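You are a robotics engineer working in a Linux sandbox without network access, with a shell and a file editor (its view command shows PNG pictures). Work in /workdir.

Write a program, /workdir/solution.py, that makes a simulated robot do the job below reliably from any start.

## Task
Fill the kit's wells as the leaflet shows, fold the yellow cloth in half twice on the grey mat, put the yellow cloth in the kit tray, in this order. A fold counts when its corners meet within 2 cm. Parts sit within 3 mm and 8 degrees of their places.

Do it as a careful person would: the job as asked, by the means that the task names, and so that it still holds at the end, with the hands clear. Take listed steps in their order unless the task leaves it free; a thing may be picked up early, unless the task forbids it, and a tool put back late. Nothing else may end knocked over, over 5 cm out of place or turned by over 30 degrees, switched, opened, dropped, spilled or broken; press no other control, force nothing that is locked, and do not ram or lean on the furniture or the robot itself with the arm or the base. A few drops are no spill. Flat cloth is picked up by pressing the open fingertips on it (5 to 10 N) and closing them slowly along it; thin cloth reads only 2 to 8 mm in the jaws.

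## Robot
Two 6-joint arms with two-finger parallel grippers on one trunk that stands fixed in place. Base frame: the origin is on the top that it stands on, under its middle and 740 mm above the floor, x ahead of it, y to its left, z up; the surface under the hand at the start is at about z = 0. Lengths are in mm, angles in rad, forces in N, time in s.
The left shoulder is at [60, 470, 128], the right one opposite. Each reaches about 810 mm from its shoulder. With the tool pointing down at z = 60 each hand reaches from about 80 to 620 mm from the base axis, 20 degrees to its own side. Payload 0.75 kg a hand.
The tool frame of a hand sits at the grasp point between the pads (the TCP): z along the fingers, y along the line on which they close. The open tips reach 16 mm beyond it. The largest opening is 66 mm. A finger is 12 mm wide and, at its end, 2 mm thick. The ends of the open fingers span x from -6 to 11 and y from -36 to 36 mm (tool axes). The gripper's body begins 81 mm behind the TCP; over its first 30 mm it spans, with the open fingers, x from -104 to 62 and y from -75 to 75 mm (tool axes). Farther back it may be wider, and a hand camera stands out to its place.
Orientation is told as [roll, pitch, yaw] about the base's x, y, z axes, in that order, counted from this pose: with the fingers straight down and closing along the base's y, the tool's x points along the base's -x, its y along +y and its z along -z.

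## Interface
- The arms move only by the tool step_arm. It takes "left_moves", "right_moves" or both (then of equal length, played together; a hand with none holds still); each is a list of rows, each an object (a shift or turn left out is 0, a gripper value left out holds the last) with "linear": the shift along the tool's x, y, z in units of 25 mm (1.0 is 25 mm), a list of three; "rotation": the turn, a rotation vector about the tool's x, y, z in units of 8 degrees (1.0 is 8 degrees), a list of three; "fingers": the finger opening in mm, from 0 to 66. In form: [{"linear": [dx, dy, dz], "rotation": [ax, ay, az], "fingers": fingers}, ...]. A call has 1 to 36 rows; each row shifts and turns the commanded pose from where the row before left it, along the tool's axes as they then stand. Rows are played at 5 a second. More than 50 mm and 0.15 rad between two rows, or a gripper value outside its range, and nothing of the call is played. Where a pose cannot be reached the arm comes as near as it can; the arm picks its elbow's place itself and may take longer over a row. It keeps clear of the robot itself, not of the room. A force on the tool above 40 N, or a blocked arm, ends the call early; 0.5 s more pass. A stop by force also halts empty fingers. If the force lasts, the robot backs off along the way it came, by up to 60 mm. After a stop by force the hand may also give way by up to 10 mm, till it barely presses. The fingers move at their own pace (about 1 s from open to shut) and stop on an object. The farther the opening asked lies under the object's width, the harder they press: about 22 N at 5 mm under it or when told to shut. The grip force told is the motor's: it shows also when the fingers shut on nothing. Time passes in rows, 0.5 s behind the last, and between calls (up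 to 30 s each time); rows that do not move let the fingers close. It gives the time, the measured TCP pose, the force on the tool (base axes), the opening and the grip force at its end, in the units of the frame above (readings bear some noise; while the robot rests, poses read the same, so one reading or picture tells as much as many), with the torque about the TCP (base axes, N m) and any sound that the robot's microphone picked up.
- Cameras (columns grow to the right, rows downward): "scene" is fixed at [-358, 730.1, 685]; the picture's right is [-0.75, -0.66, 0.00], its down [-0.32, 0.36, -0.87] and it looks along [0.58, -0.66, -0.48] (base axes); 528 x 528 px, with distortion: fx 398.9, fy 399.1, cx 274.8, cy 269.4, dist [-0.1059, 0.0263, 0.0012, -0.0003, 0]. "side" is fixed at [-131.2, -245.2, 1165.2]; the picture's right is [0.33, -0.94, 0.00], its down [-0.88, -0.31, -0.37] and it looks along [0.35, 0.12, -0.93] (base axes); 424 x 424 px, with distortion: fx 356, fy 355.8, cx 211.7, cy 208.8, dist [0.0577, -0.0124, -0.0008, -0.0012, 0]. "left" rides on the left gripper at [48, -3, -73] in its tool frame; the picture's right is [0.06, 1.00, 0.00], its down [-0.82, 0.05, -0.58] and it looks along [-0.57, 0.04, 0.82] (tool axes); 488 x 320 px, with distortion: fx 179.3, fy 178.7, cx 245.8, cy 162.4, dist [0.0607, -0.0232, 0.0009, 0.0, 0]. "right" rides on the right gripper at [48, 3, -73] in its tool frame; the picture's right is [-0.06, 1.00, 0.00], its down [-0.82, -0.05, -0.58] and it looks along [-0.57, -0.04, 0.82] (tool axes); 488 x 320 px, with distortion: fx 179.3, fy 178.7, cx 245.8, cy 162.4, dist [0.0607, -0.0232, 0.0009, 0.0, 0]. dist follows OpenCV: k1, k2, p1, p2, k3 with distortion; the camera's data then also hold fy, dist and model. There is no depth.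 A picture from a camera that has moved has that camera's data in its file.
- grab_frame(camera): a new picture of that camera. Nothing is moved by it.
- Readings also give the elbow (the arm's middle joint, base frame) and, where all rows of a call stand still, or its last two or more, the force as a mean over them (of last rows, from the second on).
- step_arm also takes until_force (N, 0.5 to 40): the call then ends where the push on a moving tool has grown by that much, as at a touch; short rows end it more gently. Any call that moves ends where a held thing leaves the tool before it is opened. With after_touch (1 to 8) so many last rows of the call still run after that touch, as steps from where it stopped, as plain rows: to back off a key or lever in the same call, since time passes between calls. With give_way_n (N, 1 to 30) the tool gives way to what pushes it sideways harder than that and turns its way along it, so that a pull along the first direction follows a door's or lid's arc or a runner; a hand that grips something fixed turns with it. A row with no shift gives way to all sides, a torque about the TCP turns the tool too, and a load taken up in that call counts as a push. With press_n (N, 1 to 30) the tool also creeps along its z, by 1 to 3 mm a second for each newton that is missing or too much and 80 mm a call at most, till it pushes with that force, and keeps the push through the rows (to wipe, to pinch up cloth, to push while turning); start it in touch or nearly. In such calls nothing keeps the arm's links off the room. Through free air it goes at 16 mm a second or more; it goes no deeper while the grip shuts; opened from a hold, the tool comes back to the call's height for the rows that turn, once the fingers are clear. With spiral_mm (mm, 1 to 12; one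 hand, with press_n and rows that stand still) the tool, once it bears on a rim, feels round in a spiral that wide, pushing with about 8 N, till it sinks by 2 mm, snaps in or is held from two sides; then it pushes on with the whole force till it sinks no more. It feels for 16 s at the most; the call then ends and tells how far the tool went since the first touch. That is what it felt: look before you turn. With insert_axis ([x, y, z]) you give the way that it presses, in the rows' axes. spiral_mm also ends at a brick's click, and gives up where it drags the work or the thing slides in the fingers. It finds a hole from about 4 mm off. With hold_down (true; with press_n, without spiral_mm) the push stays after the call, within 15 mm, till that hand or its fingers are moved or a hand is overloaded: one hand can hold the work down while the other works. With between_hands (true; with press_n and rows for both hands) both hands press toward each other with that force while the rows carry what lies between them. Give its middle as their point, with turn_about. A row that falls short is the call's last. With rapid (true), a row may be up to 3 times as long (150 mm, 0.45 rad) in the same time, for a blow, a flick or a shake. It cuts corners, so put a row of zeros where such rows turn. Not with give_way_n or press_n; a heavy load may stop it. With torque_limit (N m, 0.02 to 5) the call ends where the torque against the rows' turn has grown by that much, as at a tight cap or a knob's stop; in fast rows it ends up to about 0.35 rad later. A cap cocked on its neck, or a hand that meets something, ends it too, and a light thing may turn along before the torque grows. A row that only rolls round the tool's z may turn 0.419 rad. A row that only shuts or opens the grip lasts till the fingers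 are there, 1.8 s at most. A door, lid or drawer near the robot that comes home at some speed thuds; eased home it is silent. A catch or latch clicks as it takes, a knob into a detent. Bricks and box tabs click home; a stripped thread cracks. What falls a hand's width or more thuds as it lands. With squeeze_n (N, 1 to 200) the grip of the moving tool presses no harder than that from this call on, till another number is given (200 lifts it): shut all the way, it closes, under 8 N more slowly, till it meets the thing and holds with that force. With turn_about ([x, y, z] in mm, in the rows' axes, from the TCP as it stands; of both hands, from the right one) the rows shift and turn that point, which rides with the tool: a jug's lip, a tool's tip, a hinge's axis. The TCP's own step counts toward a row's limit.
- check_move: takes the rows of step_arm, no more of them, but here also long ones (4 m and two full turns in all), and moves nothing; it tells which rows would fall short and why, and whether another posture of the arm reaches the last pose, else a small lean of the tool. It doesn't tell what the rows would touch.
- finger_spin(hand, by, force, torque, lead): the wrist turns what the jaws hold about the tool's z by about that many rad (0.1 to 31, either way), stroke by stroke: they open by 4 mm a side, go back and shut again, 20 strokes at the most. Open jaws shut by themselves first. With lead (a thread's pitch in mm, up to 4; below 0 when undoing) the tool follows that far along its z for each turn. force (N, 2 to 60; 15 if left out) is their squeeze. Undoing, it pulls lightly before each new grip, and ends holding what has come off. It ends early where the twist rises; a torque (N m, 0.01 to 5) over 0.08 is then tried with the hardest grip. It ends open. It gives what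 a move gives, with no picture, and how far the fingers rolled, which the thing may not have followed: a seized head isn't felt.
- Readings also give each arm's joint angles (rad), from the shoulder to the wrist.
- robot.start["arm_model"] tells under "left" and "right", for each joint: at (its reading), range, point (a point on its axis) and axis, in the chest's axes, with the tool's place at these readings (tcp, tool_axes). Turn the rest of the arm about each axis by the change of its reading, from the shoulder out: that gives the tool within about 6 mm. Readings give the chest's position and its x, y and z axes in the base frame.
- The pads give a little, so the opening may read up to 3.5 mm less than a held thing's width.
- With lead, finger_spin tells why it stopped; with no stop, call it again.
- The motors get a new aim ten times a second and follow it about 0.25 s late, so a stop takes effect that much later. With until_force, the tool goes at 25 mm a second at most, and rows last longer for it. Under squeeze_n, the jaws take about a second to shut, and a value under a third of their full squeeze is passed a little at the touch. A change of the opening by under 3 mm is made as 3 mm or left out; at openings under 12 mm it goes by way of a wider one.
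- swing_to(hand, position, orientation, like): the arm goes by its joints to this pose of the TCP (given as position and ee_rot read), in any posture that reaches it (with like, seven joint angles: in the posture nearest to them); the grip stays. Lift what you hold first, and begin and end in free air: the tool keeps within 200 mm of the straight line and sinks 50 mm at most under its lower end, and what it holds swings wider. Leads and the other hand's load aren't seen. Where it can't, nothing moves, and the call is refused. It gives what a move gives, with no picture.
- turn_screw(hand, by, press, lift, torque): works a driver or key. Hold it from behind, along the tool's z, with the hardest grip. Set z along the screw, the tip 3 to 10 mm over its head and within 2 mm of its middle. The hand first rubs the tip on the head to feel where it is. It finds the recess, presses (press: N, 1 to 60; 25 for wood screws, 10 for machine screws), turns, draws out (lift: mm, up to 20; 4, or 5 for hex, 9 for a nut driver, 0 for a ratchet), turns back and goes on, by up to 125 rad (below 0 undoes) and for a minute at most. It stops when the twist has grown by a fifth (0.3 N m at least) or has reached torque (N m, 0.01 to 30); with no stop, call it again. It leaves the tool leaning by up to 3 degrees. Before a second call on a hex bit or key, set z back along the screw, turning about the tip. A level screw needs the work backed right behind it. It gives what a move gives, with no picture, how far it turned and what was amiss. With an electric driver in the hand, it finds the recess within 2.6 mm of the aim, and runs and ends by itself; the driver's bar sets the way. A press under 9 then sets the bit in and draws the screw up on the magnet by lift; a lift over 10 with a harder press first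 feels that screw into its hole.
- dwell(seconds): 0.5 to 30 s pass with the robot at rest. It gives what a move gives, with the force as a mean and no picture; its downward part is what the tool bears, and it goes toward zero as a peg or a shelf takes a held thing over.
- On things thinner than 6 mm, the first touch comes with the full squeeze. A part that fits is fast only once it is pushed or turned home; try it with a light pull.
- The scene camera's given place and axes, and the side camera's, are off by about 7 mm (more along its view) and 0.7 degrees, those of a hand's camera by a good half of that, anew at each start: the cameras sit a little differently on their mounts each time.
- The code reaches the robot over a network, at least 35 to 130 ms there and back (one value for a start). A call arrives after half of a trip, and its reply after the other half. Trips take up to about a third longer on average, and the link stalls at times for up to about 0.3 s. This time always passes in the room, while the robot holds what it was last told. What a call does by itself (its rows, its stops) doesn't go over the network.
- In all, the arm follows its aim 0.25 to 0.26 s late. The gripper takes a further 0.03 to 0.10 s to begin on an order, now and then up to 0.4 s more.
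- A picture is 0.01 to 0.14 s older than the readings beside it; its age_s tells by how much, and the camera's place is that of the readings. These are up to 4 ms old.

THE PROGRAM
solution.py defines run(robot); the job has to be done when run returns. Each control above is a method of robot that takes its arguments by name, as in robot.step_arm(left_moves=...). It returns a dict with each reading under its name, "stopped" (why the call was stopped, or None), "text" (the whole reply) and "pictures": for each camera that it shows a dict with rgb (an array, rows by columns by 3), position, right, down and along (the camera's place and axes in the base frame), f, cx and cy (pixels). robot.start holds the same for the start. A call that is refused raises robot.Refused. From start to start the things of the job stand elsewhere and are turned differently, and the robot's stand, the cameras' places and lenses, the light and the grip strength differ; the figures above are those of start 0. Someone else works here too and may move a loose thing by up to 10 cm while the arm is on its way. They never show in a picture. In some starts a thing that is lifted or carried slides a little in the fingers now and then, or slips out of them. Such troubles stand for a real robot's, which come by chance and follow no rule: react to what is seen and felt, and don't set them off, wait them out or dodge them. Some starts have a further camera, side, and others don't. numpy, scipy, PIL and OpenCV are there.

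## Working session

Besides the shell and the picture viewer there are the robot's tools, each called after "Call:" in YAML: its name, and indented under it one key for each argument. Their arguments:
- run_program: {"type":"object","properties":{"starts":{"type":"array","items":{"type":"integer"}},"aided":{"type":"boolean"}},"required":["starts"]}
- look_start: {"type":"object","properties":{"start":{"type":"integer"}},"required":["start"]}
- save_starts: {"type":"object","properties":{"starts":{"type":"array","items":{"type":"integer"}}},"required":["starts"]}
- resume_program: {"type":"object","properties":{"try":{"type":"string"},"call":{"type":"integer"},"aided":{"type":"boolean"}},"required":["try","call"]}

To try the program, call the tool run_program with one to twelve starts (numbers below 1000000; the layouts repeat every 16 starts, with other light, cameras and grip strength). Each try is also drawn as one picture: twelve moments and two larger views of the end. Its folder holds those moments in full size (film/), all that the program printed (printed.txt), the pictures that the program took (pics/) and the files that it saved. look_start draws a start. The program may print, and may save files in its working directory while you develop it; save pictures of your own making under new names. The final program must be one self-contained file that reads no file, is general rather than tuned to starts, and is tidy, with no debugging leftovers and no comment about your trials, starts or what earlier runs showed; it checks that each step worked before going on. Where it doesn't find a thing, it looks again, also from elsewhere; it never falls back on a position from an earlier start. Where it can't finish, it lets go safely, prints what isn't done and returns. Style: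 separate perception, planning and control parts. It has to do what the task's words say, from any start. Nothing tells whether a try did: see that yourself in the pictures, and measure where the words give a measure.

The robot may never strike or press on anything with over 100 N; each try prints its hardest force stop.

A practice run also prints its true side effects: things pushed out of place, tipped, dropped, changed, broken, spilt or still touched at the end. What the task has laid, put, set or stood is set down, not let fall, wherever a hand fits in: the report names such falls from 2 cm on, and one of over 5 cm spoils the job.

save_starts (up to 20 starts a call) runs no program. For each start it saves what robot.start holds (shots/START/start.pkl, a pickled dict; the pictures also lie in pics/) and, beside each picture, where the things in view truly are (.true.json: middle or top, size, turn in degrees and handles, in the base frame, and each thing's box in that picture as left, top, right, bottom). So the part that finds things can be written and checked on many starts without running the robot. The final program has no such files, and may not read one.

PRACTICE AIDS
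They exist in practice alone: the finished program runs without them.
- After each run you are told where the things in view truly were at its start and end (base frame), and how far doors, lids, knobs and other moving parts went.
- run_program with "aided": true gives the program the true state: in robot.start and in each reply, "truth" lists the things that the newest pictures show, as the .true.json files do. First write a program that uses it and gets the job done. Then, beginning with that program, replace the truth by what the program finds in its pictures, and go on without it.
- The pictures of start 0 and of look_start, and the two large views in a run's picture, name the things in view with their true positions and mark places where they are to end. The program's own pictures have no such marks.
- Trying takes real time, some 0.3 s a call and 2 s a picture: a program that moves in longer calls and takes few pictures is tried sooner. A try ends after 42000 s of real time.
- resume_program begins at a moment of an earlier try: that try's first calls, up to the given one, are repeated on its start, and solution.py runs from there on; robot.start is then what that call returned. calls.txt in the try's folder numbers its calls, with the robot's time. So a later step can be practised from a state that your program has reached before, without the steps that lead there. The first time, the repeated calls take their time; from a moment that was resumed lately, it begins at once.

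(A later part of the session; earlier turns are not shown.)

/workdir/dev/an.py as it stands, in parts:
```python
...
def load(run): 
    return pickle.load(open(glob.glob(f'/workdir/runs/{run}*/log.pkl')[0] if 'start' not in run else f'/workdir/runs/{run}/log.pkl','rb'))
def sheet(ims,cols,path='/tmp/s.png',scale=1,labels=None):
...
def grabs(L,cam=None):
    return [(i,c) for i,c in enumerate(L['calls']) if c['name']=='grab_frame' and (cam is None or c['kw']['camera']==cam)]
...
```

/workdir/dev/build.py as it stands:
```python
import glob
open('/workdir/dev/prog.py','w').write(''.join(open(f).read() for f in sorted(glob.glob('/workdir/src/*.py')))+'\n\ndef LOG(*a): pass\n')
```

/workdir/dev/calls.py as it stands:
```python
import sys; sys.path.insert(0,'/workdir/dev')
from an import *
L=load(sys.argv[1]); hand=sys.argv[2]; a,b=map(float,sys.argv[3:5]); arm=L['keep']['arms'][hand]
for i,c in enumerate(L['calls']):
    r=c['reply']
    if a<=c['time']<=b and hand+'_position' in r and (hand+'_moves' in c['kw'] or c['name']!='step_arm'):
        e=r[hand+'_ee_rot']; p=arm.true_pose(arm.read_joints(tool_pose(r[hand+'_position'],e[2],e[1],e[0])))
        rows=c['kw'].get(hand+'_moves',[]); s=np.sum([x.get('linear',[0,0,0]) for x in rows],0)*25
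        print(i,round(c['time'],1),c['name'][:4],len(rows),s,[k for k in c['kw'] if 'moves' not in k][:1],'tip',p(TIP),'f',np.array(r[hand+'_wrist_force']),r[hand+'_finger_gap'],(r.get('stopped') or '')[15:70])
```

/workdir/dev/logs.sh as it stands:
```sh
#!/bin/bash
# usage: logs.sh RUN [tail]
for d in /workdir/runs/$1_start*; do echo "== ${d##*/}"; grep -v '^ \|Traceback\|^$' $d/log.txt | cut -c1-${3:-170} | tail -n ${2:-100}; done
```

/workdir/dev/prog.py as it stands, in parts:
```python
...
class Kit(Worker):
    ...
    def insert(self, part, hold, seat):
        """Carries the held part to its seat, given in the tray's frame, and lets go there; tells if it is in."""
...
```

```bash
cd /workdir && cat src/30_views.py src/35_scene.py
```

```text
# ======================================================================================
# Perception: pictures
# ======================================================================================

class View:
    """A picture with its lens and the best known pose of its camera."""

    def __init__(self, picture):
        self.rgb = np.asarray(picture["rgb"], np.float32)
        self.focal = np.array([picture["f"], picture.get("fy", picture["f"])], float)
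        self.centre = np.array([picture["cx"], picture["cy"]], float)
        self.distortion = np.array(picture.get("dist", np.zeros(5)), float)
        axes = Rotation.from_matrix(np.array([picture["right"], picture["down"], picture["along"]]).T)
        self.pose = self.read_pose = Pose(picture["position"], axes.as_matrix())
        self.hidden = np.zeros(self.rgb.shape[:2], np.uint8)
        self.hand = self.joints = self.gap = None
        self._colours = {}

    def project(self, points, pose=None):
        """Pixels of points; those behind the camera land far outside the picture."""
        local = (pose or self.pose).inverse()(points)
        depth = np.maximum(local[..., 2], 1e-3)
        x, y = local[..., 0] / depth, local[..., 1] / depth
        k1, k2, p1, p2, k3 = self.distortion
        bx, by = np.clip(x, -2, 2), np.clip(y, -2, 2)
        r2 = np.minimum(x * x + y * y, 3.2)
        gain = 1 + r2 * (k1 + r2 * (k2 + r2 * k3))
        return self.centre + self.focal * np.stack([x * gain + 2 * p1 * bx * by + p2 * (r2 + 2 * bx * bx),
                                                    y * gain + p1 * (r2 + 2 * by * by) + 2 * p2 * bx * by], -1)

    def rays(self, pixels):
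        scaled = (np.asarray(pixels, float).reshape(-1, 1, 2) - self.centre) / self.focal
        flat = cv2.undistortPoints(scaled, np.eye(3), self.distortion)[:, 0]
        return unit(np.c_[flat, np.ones(len(flat))] @ self.pose.R.T)

    def hide(self, points, pose=None, border=3):
        """Marks the outline of a convex thing as hiding what lies behind it."""
        pixels = np.clip(self.project(points, pose), -3000, 3000).astype(np.int32)
        hull = cv2.convexHull(pixels)
        cv2.fillConvexPoly(self.hidden, hull, 1)
        cv2.polylines(self.hidden, [hull], True, 1, 2 * border)

    def hide_fingers(self, mount, border=3, least_x=-np.inf):
        """Starts the hidden area anew with the hand's fingers, as far as they lie beyond least_x."""
        self.hidden = np.zeros_like(self.hidden)
        for side, piece in itertools.product((1, -1), np.maximum(FINGER_PIECES, [least_x, -np.inf, -np.inf])):
            self.hide((piece + self.gap / 2 * Y) * [1, side, 1], mount, border)

    def lookup(self, image, pixels):
        """The image's values at these pixels, and whether each is in the picture and not hidden."""
        height, width = self.hidden.shape
        u, v = np.rint(np.clip(pixels[..., 0], 0, width - 1)).astype(int), np.rint(np.clip(pixels[..., 1], 0, height - 1)).astype(int)
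        seen = (u > 0) & (u < width - 1) & (v > 0) & (v < height - 1) & (self.hidden[v, u] == 0)
        return image[v, u], seen

    @property
    def balanced(self):
        """The picture with its colour cast and brightness taken out, the grey mat being 1."""
        if "balanced" not in self._colours:
            colours, seen = self.lookup(self.rgb, self.project(grid(range(0, 440, 15), range(-500, 380, 15), [0])))
            grey = seen & (np.ptp(colours, axis=1) < 0.25 * colours.max(1)) & (colours.mean(1) > 70)
            mat = np.median(colours[grey], 0) if grey.sum() > 20 else np.array([135, 135, 145])
            self._colours["balanced"] = (self.rgb / mat).astype(np.float32)
        return self._colours["balanced"]

    def colour(self, name):
        """A map from -1 to 1 of how much each pixel is of the named colour; "not blue" and such work too."""
        if name.startswith("not "):
            return -self.colour(name[4:])
        if name not in self._colours:
            r, g, b = np.moveaxis(cv2.GaussianBlur(self.balanced, (0, 0), 0.7), -1, 0)
            light = (r + g + b) / 3
            tests = COLOURS[name](r / (light + 0.1), g / (light + 0.1), b / (light + 0.1), light)
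            self._colours[name] = np.clip(np.min(tests, 0) / 0.08, -1, 1).astype(np.float32)
        return self._colours[name]


# Each colour is a list of tests that must be positive, on the shares of r, g and b and on the lightness.
COLOURS = {
    "blue": lambda r, g, b, light: [b - r - 0.33, g - r - 0.08, b - g, light - 0.3],
    "wood": lambda r, g, b, light: [r - b - 0.22, 0.7 - (r - b), light - 0.75],
    "mat": lambda r, g, b, light: [0.16 - abs(r - b), 0.16 - abs(g - b), light - 0.62, 1.28 - light],
    "white": lambda r, g, b, light: [0.3 - abs(r - b), light - 1.28],
    "dark": lambda r, g, b, light: [0.3 - abs(r - b), 0.58 - light],
    "black": lambda r, g, b, light: [0.3 - abs(r - b), 0.3 * (0.45 - light)],
    "yellow": lambda r, g, b, light: [g - b - 0.45, 0.42 - (r - g), r - g + 0.1],
    "orange": lambda r, g, b, light: [r - g - 0.42, g - b - 0.12],
    "red": lambda r, g, b, light: [r - g - 0.35, 0.15 - abs(g - b)],
    "green": lambda r, g, b, light: [g - r - 0.25, g - b - 0.05],
    "purple": lambda r, g, b, light: [b - g - 0.28, r - g - 0.05],
}


def likeness(view, template, place):
    """How well a view agrees with a template, a list of (colour, points), for each of many places.

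    place maps the template's points to an array of places by points by 3.
    """
    total = 0
    for colour, points in template:
        values, seen = view.lookup(view.colour(colour), view.project(place(points)))
        total = total + (values * seen).sum(-1)
    return total


def likeness_on_table(views, template, places):
    """The same summed over views, for places given as rows of x, y and yaw."""
    forward = heading(places[:, 2])[:, None]
    left, origin = np.cross(Z, forward), (places * [1, 1, 0])[:, None]
    spread = {id(p): origin + p[:, :1] * forward + p[:, 1:2] * left + p[:, 2:] * Z for _, p in template}
    return sum(likeness(view, template, lambda points: spread[id(points)]) for view in views)


def search_table(views, template, xs, ys, yaws, tries=1):
    """The best place of a template: on a grid, then on a finer grid round each of the best few."""
    places, results = grid(xs, ys, yaws), []
    steps = np.array([axis[1] - axis[0] for axis in (xs, ys, yaws)])
    coarse = likeness_on_table(views, template, places)
    for _ in range(tries):
        best = places[coarse.argmax()]
        coarse[(abs(places - best) < 1.5 * steps).all(1)] = -np.inf
        near = best + steps * grid(*[np.linspace(-1, 1, 9)] * 3)
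        scores = likeness_on_table(views, template, near)
        results.append((scores.max(), near[scores >= scores.max() - 0.02 * abs(scores.max())].mean(0)))
    return placed(*max(results, key=lambda result: result[0])[1])


@dataclass
class Edge:
    """Points on an edge of a thing, each with the edge's direction and a direction out of the thing."""
    points: np.ndarray
    along: np.ndarray
    outward: np.ndarray

    @staticmethod
    def line(start, end, outward, count):
        points = np.linspace(start, end, count)
        return Edge(points, np.tile(unit(points[-1] - points[0]), (count, 1)), np.tile(outward, (count, 1)))

    @staticmethod
    def circle(centre, radius, angles):
        outward = heading(angles)
        return Edge(centre + radius * outward, np.cross(Z, outward), outward)

    @staticmethod
    def joined(edges):
        return Edge(*(np.concatenate([getattr(e, name) for e in edges]) for name in ("points", "along", "outward")))


@dataclass
class Sighting:
    """Where a view shows the points of an edge; only the offset across the edge is known."""
    points: np.ndarray
    pixels: np.ndarray
    across: np.ndarray

    def misses(self, view, camera):
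        """Offsets in pixels, were the camera at this pose in the edge's own frame."""
        return ((view.project(self.points, camera) - self.pixels) * self.across).sum(1)

    @staticmethod
    def joined(sightings):
        return Sighting(*(np.concatenate([getattr(s, name) for s in sightings]) for name in ("points", "pixels", "across")))


def sight(view, camera, edge, image, reach, least_step, use_hidden=False):
    """Finds, within reach pixels of each point of an edge, where the image falls most steeply outward.

    In an image with several channels any change of colour counts.
    """
    pixels = view.project(edge.points, camera)
    seen = view.lookup(view.hidden, pixels)[1] | use_hidden
    edge, pixels = Edge(edge.points[seen], edge.along[seen], edge.outward[seen]), pixels[seen]
    along = unit(view.project(edge.points + 0.1 * edge.along, camera) - pixels)
    across = along[:, ::-1] * [-1, 1]
    across *= np.sign(((view.project(edge.points + 0.1 * edge.outward, camera) - pixels) * across).sum(1))[:, None]
    offsets = np.arange(-reach - 0.75, reach + 0.76, 0.25)
    spots = (pixels[:, None, None] + offsets[:, None, None] * across[:, None, None]
             + np.array([-1, 0, 1])[:, None] * along[:, None, None])
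    profile = np.stack([map_coordinates(channel, [spots[..., 1], spots[..., 0]], order=1, mode="nearest").mean(2)
                        for channel in np.moveaxis(np.atleast_3d(image), -1, 0)], -1)
    step, offsets = profile[:, :-6] - profile[:, 6:], offsets[3:-3]
    step = step[..., 0] if image.ndim == 2 else norm(step)
    peak, height = step.argmax(1), step.max(1)
    weight = np.maximum(step - height[:, None] / 2, 0) * (abs(offsets - offsets[peak, None]) < 1.6) + 1e-9
    found = pixels + across * (weight @ offsets / weight.sum(1))[:, None]
    good = (height > least_step) & (peak > 0) & (peak < len(offsets) - 1) & (view.lookup(view.hidden, found)[1] | use_hidden)
    return Sighting(edge.points[good], found[good], across[good])


def track(views, sighter, place, spread, reaches):
    """Fits a thing's pose, place(unknowns), to its edges; gives it and the count of edge points that agree."""
    def misses(x):
        frame = place(x).inverse()
        return np.concatenate([seen.misses(view, frame * view.pose) for view, seen in zip(views, found)])

    x = np.zeros(len(spread))
    for reach in reaches:
        found = [sighter(view, place(x).inverse() * view.pose, reach) for view in views]
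        x = robust_fit(misses, x, 0, np.array(spread, float), reach / 6, rounds=3)
    return place(x), int((abs(misses(x)) < 0.7).sum())


def on_table(pose):
    """The ways in which a thing can move on the table: along x, along y and in yaw."""
    return lambda x: pose.nudged(np.array([x[0], x[1], 0, 0, 0, x[2]]))


# ======================================================================================
# Perception: tray, mat and leaflet, and the arms' calibration on them
# ======================================================================================

def outline(half, count):
    """Points round a level rectangle of these half sides, at the height half[2]."""
    run = np.linspace(-0.85, 0.85, count)
    return np.concatenate([grid([-1, 1], run, [1]), grid(run, [-1, 1], [1])]) * half


TRAY_TEMPLATE = [("blue", np.r_[grid(np.linspace(-120, 50, 4), [-112, -60, 60, 112], [15]), grid([-120, 50], [-20, 20], [15])]),
                 ("dark", grid([78, 124], np.linspace(-112, 112, 6), [FOAM_TOP])),
                 ("not blue", outline(TRAY_RIM + [16, 16, -15], 5))]
MAT_TEMPLATE = [("not wood", outline(MAT_HALF - [12, 12, 0], 12)), ("wood", outline(MAT_HALF + [12, 12, 0], 12))]


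def leaflet_face(up, across):
    """Points in the plane of the leaflet's front, by share of its height and by y."""
    spots = grid(up, across)
    return np.c_[LEAFLET_HALF[0] * (spots[:, 0] - 1), spots[:, 1], LEAFLET_HEIGHT * spots[:, 0]]


LEAFLET_TEMPLATE = [("white", np.r_[leaflet_face([0.03, 0.86], np.linspace(-200, 200, 9)),
                                    leaflet_face(np.linspace(0.1, 0.8, 6), [-204, 204])]),
                    ("not white", np.r_[grid([-LEAFLET_HALF[0] - 9], np.linspace(-200, 200, 12), [0]),
                                        leaflet_face(np.linspace(0.03, 0.3, 5), [-222, 222])])]


def tray_edges(eye):
    """The tray's edges that show from a point in its frame: those out of blue, and those out of black."""
    blue, black = [], []
    for axis, run in ((X, 112 * Y), (Y, 116 * X)):
        for outward in (axis, -axis):
            beyond = eye @ outward - TRAY_RIM @ axis
            if abs(beyond - 10) > 30:
                size = TRAY_RIM if beyond < 0 else TRAY_FOOT
                middle = (outward + Z) * size
                blue.append(Edge.line(middle - run, middle + run, outward, 32))
    for corner, other, inward in (((1, -1), (1, 1), -X), ((1, 1), (0.6, 1), -Y), ((1, -1), (0.6, -1), Y)):
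        start, end = (np.r_[ends * TRAY_INSIDE, FOAM_TOP] for ends in (np.array(corner), np.array(other)))
        if (eye - start) @ inward < 0:
            start, end = at_height(start, TRAY_RIM[2]), at_height(end, TRAY_RIM[2])
        blue.append(Edge.line(start + 10 * unit(end - start), end - 4 * unit(end - start), inward, int(norm(end - start) / 6)))
    middle = np.array([FOAM_FRONT, 0, FOAM_TOP if eye[0] > FOAM_FRONT else TRAY_FLOOR])
    blue.append(Edge.line(middle - 116 * Y, middle + 116 * Y, X, 36))
    angles = np.linspace(0, 2 * np.pi, 20, endpoint=False)
    for part in PARTS:
        centre = np.array([WELLS_X, part.well_y, FOAM_TOP])
        rim = centre + part.well_radius * heading(angles)
        on_floor = rim + (rim - eye) * (FOAM_TOP - TRAY_FLOOR) / (eye[2] - FOAM_TOP)
        beyond = norm((on_floor - centre)[:, :2]) - part.well_radius
        blue.append(Edge.circle(centre, part.well_radius, angles[beyond < -2.5]))
        black.append(Edge.circle(centre, part.well_radius, angles[beyond > 3.5]))
    return Edge.joined(blue), Edge.joined(black)


def sight_tray(view, camera, reach):
    blue, black = tray_edges(camera.p)
    return Sighting.joined([sight(view, camera, blue, view.rgb[..., 2] - view.rgb[..., 0], reach, 12),
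                            sight(view, camera, black, -view.rgb.mean(2), min(reach, 3), 6)])


def sight_mat(view, camera, reach):
    edges = [Edge.line(outward * MAT_HALF - 0.95 * run * MAT_HALF, outward * MAT_HALF + 0.95 * run * MAT_HALF, outward, 40)
             for outward, run in ((X, Y), (-X, Y), (Y, X), (-Y, X))]
    return sight(view, camera, Edge.joined(edges), view.rgb[..., 2] - view.rgb[..., 0], reach, 14)


def finger_edges(gap):
    edges = []
    for side in (1, -1):
        near, far, back, outer, flank = np.array([[9.1, 0, 16], [-0.9, 0, 16], [-15.1, 3.3, -30], [9.1, 1.5, 16], [14.8, 10.8, -10]]) * [1, side, 1] + side * gap / 2 * Y
        for start, end, outward, count in ((near, far, Z, 6), (far, back, -X, 12), (outer, flank, X + side * Y, 12)):
            edges.append(Edge.line(start + 0.15 * (end - start), end - 0.15 * (end - start), outward, count))
    return Edge.joined(edges)


def sight_fingers(views, mount):
    """The open fingers' outline in the median of a hand's views, where all else is blurred away."""
    view, grey = views[0], np.median([v.rgb.mean(2) for v in views], 0)
    edge = finger_edges(view.gap)
    shifts = grid(*[range(-12, 13)] * 3)
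    inside, outside = (view.lookup(np.minimum(grey, 110), view.project(edge.points + sign * 1.5 * edge.outward - shifts[:, None], mount))[0]
                       for sign in (-1, 1))
    twist, spread = np.r_[shifts[(outside - inside).sum(1).argmax()], 0, 0, 0], Arm.ERROR_SPREAD[13:]
    for reach in (5, 2.5):
        found = sight(view, mount.nudged(twist), edge, -grey, reach, 12, use_hidden=True)
        twist = robust_fit(lambda x: found.misses(view, mount.nudged(x)), twist, 0, spread, reach / 10)
    return found, twist


@dataclass
class Scene:
    """What is known of the things on the table."""
    tray: Pose = None
    mat: Pose = None
    leaflet: Pose = None
    parts: dict = field(default_factory=dict)


def turned_onto_mat(view, mat):
    """The view's pose, turned by up to some degrees so that the mat lies where the view shows it."""
    turns = grid(*[np.arange(-7, 7.1, 1) * DEG] * 3)
    matrices = Rotation.from_rotvec(turns).as_matrix()
    scores = likeness(view, MAT_TEMPLATE, lambda points: (mat(points) - view.pose.p) @ matrices + view.pose.p)
    scores = scores - 0.1 * (norm(turns) / DEG) ** 2
    return view.pose.nudged(np.r_[0, 0, 0, turns[scores > scores.max() - 1].mean(0)])


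def adjust(arms, views, fingers, landmarks, reaches):
    """Fits the arms' errors and the poses of landmarks, given as {sighter: pose}, to all views at once.

    Sets the errors and the views' poses; gives the landmarks' poses and how many edge points of each agree.
    """
    count = len(Arm.ERROR_SPREAD) * len(arms)
    spread = np.r_[np.tile(Arm.ERROR_SPREAD, len(arms)), [50, 50, 0.2] * len(landmarks)]
    x = np.r_[np.concatenate([arm.errors for arm in arms.values()]), np.zeros(3 * len(landmarks))]

    def unpack(x):
        errors = dict(zip(arms, x[:count].reshape(len(arms), -1)))
        cameras = [arms[v.hand].true_pose(v.joints, errors[v.hand]) * arms[v.hand].true_mount(errors[v.hand]) for v in views]
        return errors, cameras, [on_table(pose)(move) for pose, move in zip(landmarks.values(), x[count:].reshape(-1, 3))]

    def misses(x):
        errors, cameras, poses = unpack(x)
        result = [np.concatenate([seen.misses(view, pose.inverse() * camera) for seen, view, camera in zip(found, views, cameras)])
                  for found, pose in zip(sightings, poses)]
        return result + [2 * seen.misses(view, arms[view.hand].true_mount(errors[view.hand])) for view, seen in fingers]

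    poses = list(landmarks.values())
    for reach in reaches:
        sightings = [[sighter(view, pose.inverse() * view.pose, reach) for view in views] for sighter, pose in zip(landmarks, poses)]
        x = robust_fit(lambda x: np.concatenate(misses(x)), x, 0, spread, reach / 6, rounds=3)
        errors, cameras, poses = unpack(x)
        for view, camera in zip(views, cameras):
            view.pose = camera
    for hand, arm in arms.items():
        arm.errors = errors[hand]
    return poses, [int((abs(miss) < 0.7).sum()) for miss in misses(x)[:len(poses)]]


def calibrate(arms, views):
    """Finds mat, tray and leaflet in the hands' views, and the arms' errors with which all views agree."""
    fingers = []
    for hand, arm in arms.items():
        own = [view for view in views if view.hand == hand]
        arm.errors = np.zeros(len(arm.ERROR_SPREAD))
        seen, arm.errors[13:] = sight_fingers(own, arm.mount)
        fingers.append((own[0], seen))
        for view in own:
            view.hide_fingers(arm.true_mount())
            view.pose = arm.true_pose(view.joints) * arm.true_mount()
    mat = search_table(views, MAT_TEMPLATE, np.arange(120, 420, 15), np.arange(-220, 100, 15), np.arange(-12, 13, 4) * DEG)
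    for view in views:
        view.pose = turned_onto_mat(view, mat)
    (mat,), _ = adjust(arms, views, fingers, {sight_mat: mat}, (12, 8, 4))
    tray = find_tray(views)
    (mat, tray), agreeing = adjust(arms, views, fingers, {sight_mat: mat, sight_tray: tray}, (8, 5, 2.5))
    LOG("agreeing", agreeing)
    leaflet = search_table(views, LEAFLET_TEMPLATE, np.arange(380, 640, 12), np.arange(-320, 240, 16), np.arange(-15, 16, 5) * DEG)
    return Scene(tray, mat, leaflet), agreeing


def find_tray(views):
    return search_table(views, TRAY_TEMPLATE, np.arange(0, 420, 24), np.arange(-420, 330, 24), np.arange(-180, 180, 12) * DEG, tries=6)


def fit_tray(view, tray):
    """The tray's pose as a close view shows it, or None if it isn't about where it was."""
    pose, agreeing = track([view], sight_tray, on_table(tray), [3, 3, 0.01], (6, 3, 2))
    return pose if agreeing >= 20 else None
```

```bash
cd /workdir && cat src/40_find_parts.py; ls runs | tail -30; ls runs/013_start20; du -sh runs; df -h . | tail -1
```

```text
# ======================================================================================
# Perception: the kit's parts
# ======================================================================================

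def part_edges(part, eye):
    """The outline and the rims of a part that show from a point in its frame."""
    heights, radii = np.r_[0, part.heights, part.height], np.r_[0, part.radii, 0]
    colours = ["foot"] + [ring[2] for ring in part.profile[1:]] + ["top"]
    normals = unit(np.c_[np.diff(heights), -np.diff(radii)])
    facing, distance, edges = bearing(eye), max(norm(eye[:2]), 1e-6), []
    needed = radii[:-1] * normals[:, 0] + (heights[:-1] - eye[2]) * normals[:, 1]
    angles = (np.arange(24) + 0.5) * np.pi / 12
    in_front = distance * normals[:, :1] * np.cos(angles) > needed[:, None]
    for band in range(1, len(normals)):
        z, radius, (out, up) = heights[band], radii[band], normals[band]
        marked = radius > 8 and colours[band - 1] != colours[band]
        ring = Edge.circle(z * Z, radius, facing + angles[(in_front[band - 1] != in_front[band]) | (marked & in_front[band])])
        middle = normals[band - 1] + normals[band]
        edges.append(Edge(ring.points, ring.along, middle[0] * ring.outward + middle[1] * Z))
        length = heights[band + 1] - z
        if length > 7 and abs(needed[band]) < distance * out:
            for side in heading(facing + np.array([1, -1]) * np.arccos(needed[band] / (distance * out))):
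                foot, head = radius * side + z * Z, radii[band + 1] * side + heights[band + 1] * Z
                edges.append(Edge.line(foot + 2 * unit(head - foot), head - 2 * unit(head - foot), out * side + up * Z, int(1 + length / 5)))
    edge = Edge.joined(edges)
    shown = part.is_clear(edge.points, eye, np.arange(1.0, 110, 2), -0.3)
    return Edge(edge.points[shown], edge.along[shown], edge.outward[shown])


def part_sighter(part):
    return lambda view, camera, reach: sight(view, camera, part_edges(part, camera.p), view.rgb, reach, 14)


def part_template(part, eye):
    """The coloured spots of a part that show from a point in its frame, and spots just beside them."""
    heights = np.arange(3, part.height - 2, 4)
    top = np.r_[[part.height * Z], part.rings([part.height], 8, -0.4 * part.radii[-1])]
    template = []
    for colour in sorted({ring[2] for ring in part.profile} & set(COLOURS)):
        own = [z for z in heights if part.colour_at(z) == colour]
        on = np.r_[part.rings(own), top[:len(top) * (part.colour_at(part.height) == colour)]]
        beside = np.r_[part.rings(own[::2], 16, 4), part.rings([max(own) + 2], 16, 4)]
        template += [(colour, on[part.is_clear(on, eye, np.arange(4.0, 110, 3), 1.2)]),
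                     ("not " + colour, beside[part.is_clear(beside, eye, np.arange(-110.0, 110, 3), 2)])]
    return template


def part_likeness(views, part, poses):
    """For each of some poses close together, how well the views agree with it; about 1 for each view that does."""
    origins, turns = np.array([pose.p for pose in poses]), np.array([pose.R.T for pose in poses])
    total = 0
    for view in views:
        template = [entry for entry in part_template(part, poses[len(poses) // 2].inverse()(view.pose.p)) if len(entry[1])]
        for colour, points in template:
            weight = 1 if colour.endswith(part.mark) else 0.3
            total = total + weight * (0.35 if colour.startswith("not") else 0.65) / len(points) * likeness(
                view, [(colour, points)], lambda points: points @ turns + origins[:, None])
    return total


def shows_colours(views, part, pose):
    """The share of the part's coloured spots in sight that have their colour, and the count of those in sight."""
    agree = []
    for view in views:
        for colour, points in part_template(part, pose.inverse()(view.pose.p))[::2]:
            values, seen = view.lookup(view.colour(colour), view.project(pose(points)))
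            agree.extend(values[seen] > 0)
    return np.sum(agree) / max(len(agree), 1), len(agree)


def fit_part(views, part, place, spread, axes):
    """The pose place(x) of a part by its edges, from x = 0 or from where on a grid its colours fit; None if not there."""
    options = grid(*axes)
    scores = part_likeness(views, part, [place(x) for x in options]) - 0.01 * norm(options / spread)
    fits = []
    for start, weight in ((0, 1.15), (options[scores.argmax()], 1)):
        pose, agreeing = track(views, part_sighter(part), lambda x: place(start + x), spread, (5, 3, 2))
        share, count = shows_colours(views, part, pose)
        if agreeing >= 15 and count >= 5 and share > 0.55:
            fits.append((weight * agreeing * share, pose))
    return max(fits, key=lambda fit: fit[0])[1] if fits else None


def fit_resting_part(views, part, pose, reach=12):
    shifts = np.arange(-reach, reach + 1, 2.0)
    return fit_part(views, part, on_table(pose), [6, 6, 0.01], (shifts, shifts, [0]))


def fit_held_part(view, part, tool, hold):
    """The pose of a part in the tool frame; it may have slid in the fingers or swung about them."""
    def place(x):
        return tool * Pose(PAD).nudged(np.r_[x, 0]) * Pose(-PAD) * hold

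    view = copy.copy(view)
    view.hide_fingers(tool.inverse() * view.pose, 2, PAD[0])
    pose = fit_part([view], part, place, [1.5, 1, 2, 0.02, 0.05],
                    (np.arange(-6, 7, 2), [-1.5, 0, 1.5], np.arange(-6, 19, 3), [0], np.arange(-18, 19, 3) * DEG))
    return pose and tool.inverse() * pose


def search_part(views, part, scene):
    """Looks for a standing part all over the table; None if it isn't found."""
    heights = [z for z in np.arange(part.height - 1, 8, -6) if part.colour_at(z) == part.mark][:5]
    template = [(part.mark, np.r_[np.outer(heights, Z), part.rings(heights[:1], 4, -0.5 * part.radius_at(heights[0]))]),
                ("not " + part.mark, part.rings(heights[-1:], 6, 16))]
    places = grid(np.arange(20, 640, 6), np.arange(-620, 400, 6), [0])
    places = places[needed_lift(scene, places[:, None] + 6 * Z, 5, without=PARTS) <= 0]
    scores = likeness_on_table(views, template, places)
    for _ in range(4):
        best = places[scores.argmax()]
        guess = placed(*best)
        near = sorted((view for view in views if shows_colours([view], part, guess)[1] >= 5), key=lambda view: norm(view.pose.p - guess.p))
        pose = near and fit_resting_part(near[:5], part, guess, reach=8)
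        if pose:
            return pose
        scores[norm(places - best) < 30] = -np.inf
    return None
010_start8
011_start0
011_start10
011_start12
011_start3
011_start4
011_start5
011_start7
011_start9
012_start0
012_start1
012_start10
012_start11
012_start2
012_start3
012_start4
012_start5
012_start6
012_start7
012_start8
012_start9
013_start16
013_start17
013_start18
013_start19
013_start20
013_start21
013_start22
013_start23
013_start24
calls.txt
film
film.png
log.pkl
log.txt
pics
printed.txt
prog_used.py
solution.py
1.9G	runs
/dev/vda        252G  3.6G   78G   5% /
```

```bash
cd /workdir && python3 dev/build.py && python3 dev/show.py heap,drag,first,spread,fold1,fold2 4 013_start20 013_start18 && bash dev/logs.sh 013 14 200 | sed -n 60,76p
```

```text
[258 388s] real 1168
== 013_start20
[248 379s] release right [124.5  33.8   6.9] 1.9
[249 381s] release left [104.1 293.8   6.5] 1.9
[268 411s] LOOK fold1 [[73, 304, 8], [99, 313, 9], [98, 17, 1], [64, 33, 12]] 0.49 29.0
[268 411s] FOLD1 [array([-34. ,  15.9,  11. ]), array([-26. ,  -9.1,  -1. ])]
[268 411s] plan fold2 {'left': -3}
[272 418s] pressed [155.3 297.5   4.9] [-0.3  0.7 10. ]
[273 420s] pinched [155.5 282.4   5. ] [-1.9  5.9  4.4] 7.0
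[276 425s] before release [[141, 107, 8], [117, 146, 19], [100, 18, 1], [64, 37, 7]]
[278 428s] release left [150.5  53.5   6.8] 2.4
[297 454s] LOOK fold2 [[143, 79, 4], [113, 122, 23], [105, -5, 1], [67, 14, 5]] 0.27 43.0
[297 454s] FOLD2 [[ 35.9  26.6  -4.2]
[297 454s] plan tray {'right': -1021}
[300 457s] TRAY [[ 17.3 300.8   4. ]
[300 457s] real 1379
== 013_start21
```

View /tmp/s.png

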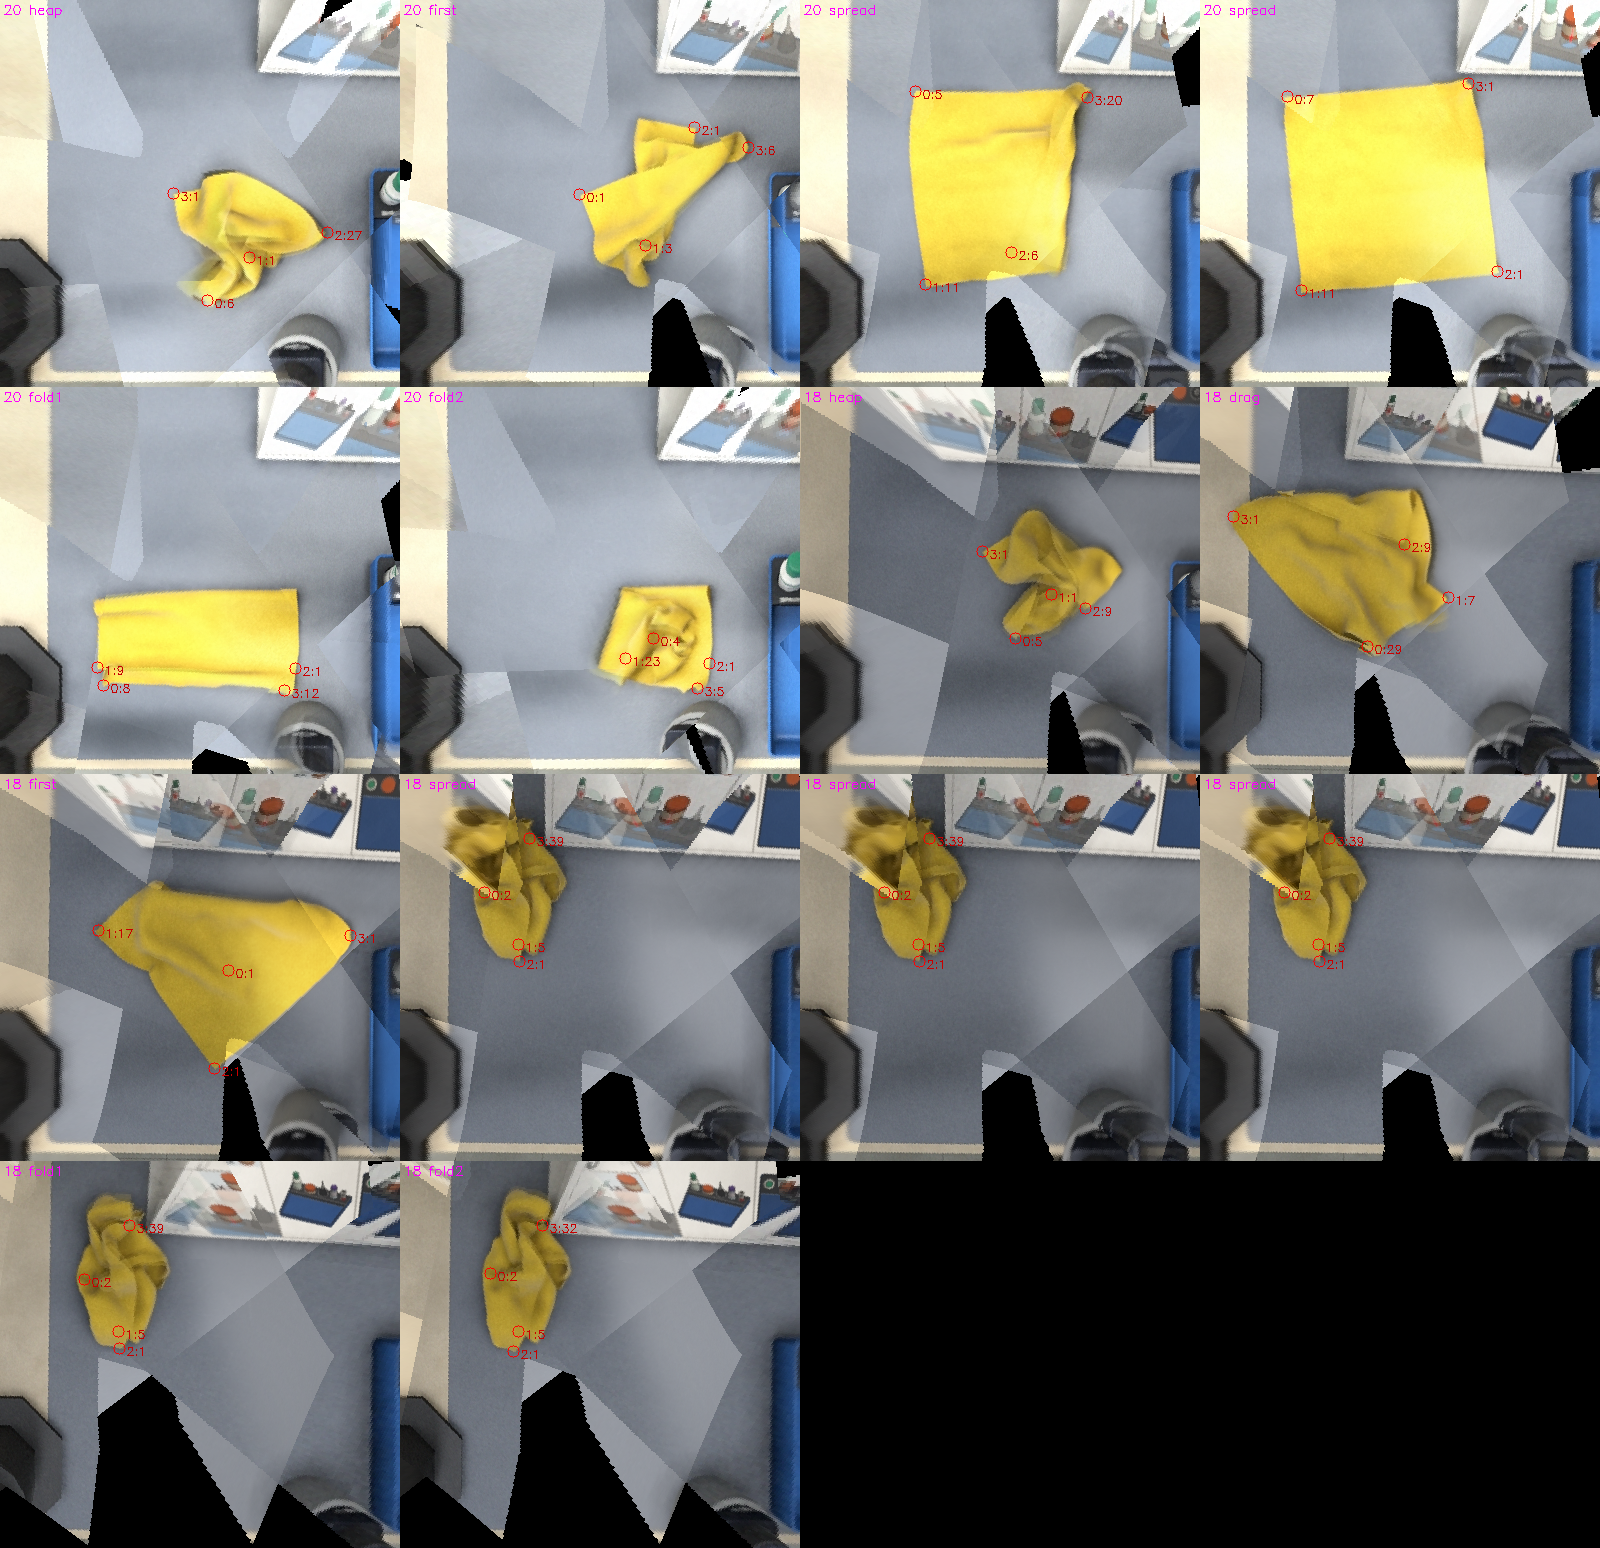

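View /workdir/start0/pics/000_scene.png

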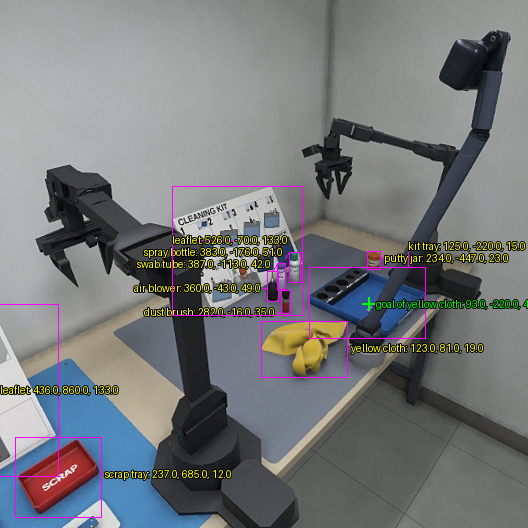

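```bash
cd /workdir && cat > /tmp/a.py <<'E'
import sys; sys.path.insert(0,'/workdir/dev')
from an import *
L=load('013_start20')
g=[(i,c) for i,c in grabs(L) if 372<c['time']<430]
print([(i,c['kw']['camera'],round(c['time'])) for i,c in g])
ims=[]
for i,c in g:
    im=np.asarray(c['reply']['pictures'][c['kw']['camera']]['rgb']); cam=c['kw']['camera']
    if cam=='scene': im=cv2.resize(im[270:420,140:370],None,fx=3.2,fy=3.2,interpolation=cv2.INTER_CUBIC)
    elif cam=='side': continue
    else: im=cv2.resize(im,None,fx=1.5,fy=1.5,interpolation=cv2.INTER_CUBIC)
    ims.append(im)
sheet(ims,2)
E
python3 /tmp/a.py; python3 dev/calls.py 013_start20 left 355 386; python3 dev/calls.py 013_start20 right 345 386; sed -n '/plan fold1/,/LOOK fold1/p' runs/013_start20/log.txt
```

```text
[(246, 'scene', 376), (257, 'right', 396), (259, 'right', 399), (264, 'left', 408), (266, 'left', 411), (267, 'scene', 411), (268, 'side', 411), (276, 'scene', 425)]
239 364.4 step 6 [-102.3  -63.9  123.1] [] tip [368.1 327.   97.3] f [-4.2  3.3 -0.1] 30.0 
240 366.0 step 5 [ 3.4  1.1 77.8] [] tip [369.  325.3  23.6] f [ 1.  -0.1  3.5] 30.0 
241 367.2 step 3 [-2.6 -2.1 19.6] [] tip [369.  323.1   3.1] f [0.3 0.8 2.4] 30.0 
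242 368.4 step 3 [-0.  0. -0.] ['press_n'] tip [369.4 322.7   1.9] f [-0.9  1.6 14.5] 30.0 
243 370.6 step 8 [  1.9 -17.   -0.4] ['press_n'] tip [361.7 313.1   2. ] f [5.1 0.7 7.8] 1.9 
244 371.4 step 1 [ -8.5   1.8 -20.9] [] tip [359.  309.6  10.9] f [ 0.1 -0.1 -3.9] 1.6 
245 376.1 step 20 [  10.  -250.1   16. ] [] tip [ 99.  283.6   8. ] f [ 1.2 -4.4  2.6] 1.9 
247 377.6 step 4 [9.7 0.  1.5] [] tip [103.  287.5   8.3] f [-0.5 -7.1  0.2] 1.9 
248 378.8 step 3 [ 3.9 -3.2  6.1] [] tip [103.8 288.9   6.5] f [ -0.1 -10.1   7.7] 1.9 
250 383.1 step 8 [ -1.5 -13.7  -2.6] [] tip [ 94.9 304.8   6.7] f [ 1.1 -6.7  3.4] 30.0 
251 384.8 step 5 [ 10.6   3.3 -61.2] [] tip [ 95.3 307.4  63.2] f [-0.1  0.3 -3.9] 30.0 
252 385.5 step 1 [  7.   -0.6 -28.3] [] tip [ 95.2 306.9  90.9] f [-0.1 -0.3 -4.1] 30.0 
233 355.6 step 12 [-298.8  186.7  222.8] [] tip [393.4  55.   88.4] f [-4.5 -8.2 -0.3] 30.0 
234 357.0 step 4 [42.6 -8.8 55. ] [] tip [393.2  56.3  25.5] f [1.1 0.6 3.7] 30.0 
235 358.4 step 4 [10.7  7.2 15.9] [] tip [386.6  63.    8. ] f [ 2.1 -0.2  2.4] 30.0 
236 359.6 step 3 [ 0.  0. -0.] ['press_n'] tip [387.3  65.1   4.4] f [0.7 0.2 5.5] 30.0 
237 361.8 step 8 [ 3.1 17.5  2.6] ['press_n'] tip [376.9  74.9   4.3] f [-2.  -7.3  8.5] 1.9 
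238 362.6 step 1 [-24.3   5.4 -21.9] [] tip [373.7  75.9   6.2] f [ 0.3 -0.5 -4.2] 1.9 
245 376.1 step 20 [ 37.3 231.9   8.5] [] tip [124.6  38.8   9.8] f [ 1.8 11.7  1.6] 1.9 
247 377.6 step 4 [7.4 1.5 1.9] [] tip [123.9  36.9   9.7] f [ 1.  15.2  2.2] 1.9 
248 378.8 step 3 [9.4 1.  9.5] [] tip [124.5  33.8   6.9] f [-1.9  4.2  3.6] 1.9 
249 381.0 step 8 [-4.5 15.7 -5.6] [] tip [121.9  18.1   3.9] f [2.1 9.2 2.4] 30.5 
251 384.8 step 5 [-19.8   0.1 -61.5] [] tip [121.2  14.5  55.5] f [ 0.8  0.4 -4.8] 30.5 
[230 349s] plan fold1 {'right': -24, 'left': -4}
[236 360s] pressed [387.3  65.1   4.4] [0.7 0.2 5.5]
[237 362s] pinched [376.9  74.9   4.3] [-2.  -7.3  8.5] 1.9
[242 368s] pressed [369.4 322.7   1.9] [-0.9  1.6 14.5]
[243 371s] pinched [361.7 313.1   2. ] [5.1 0.7 7.8] 1.9
[246 376s] before release [[95, 282, 26], [87, 307, 4], [100, 19, 1], [124, 40, 7]]
[248 379s] release right [124.5  33.8   6.9] 1.9
[249 381s] release left [104.1 293.8   6.5] 1.9
[268 411s] LOOK fold1 [[73, 304, 8], [99, 313, 9], [98, 17, 1], [64, 33, 12]] 0.49 29.0
```

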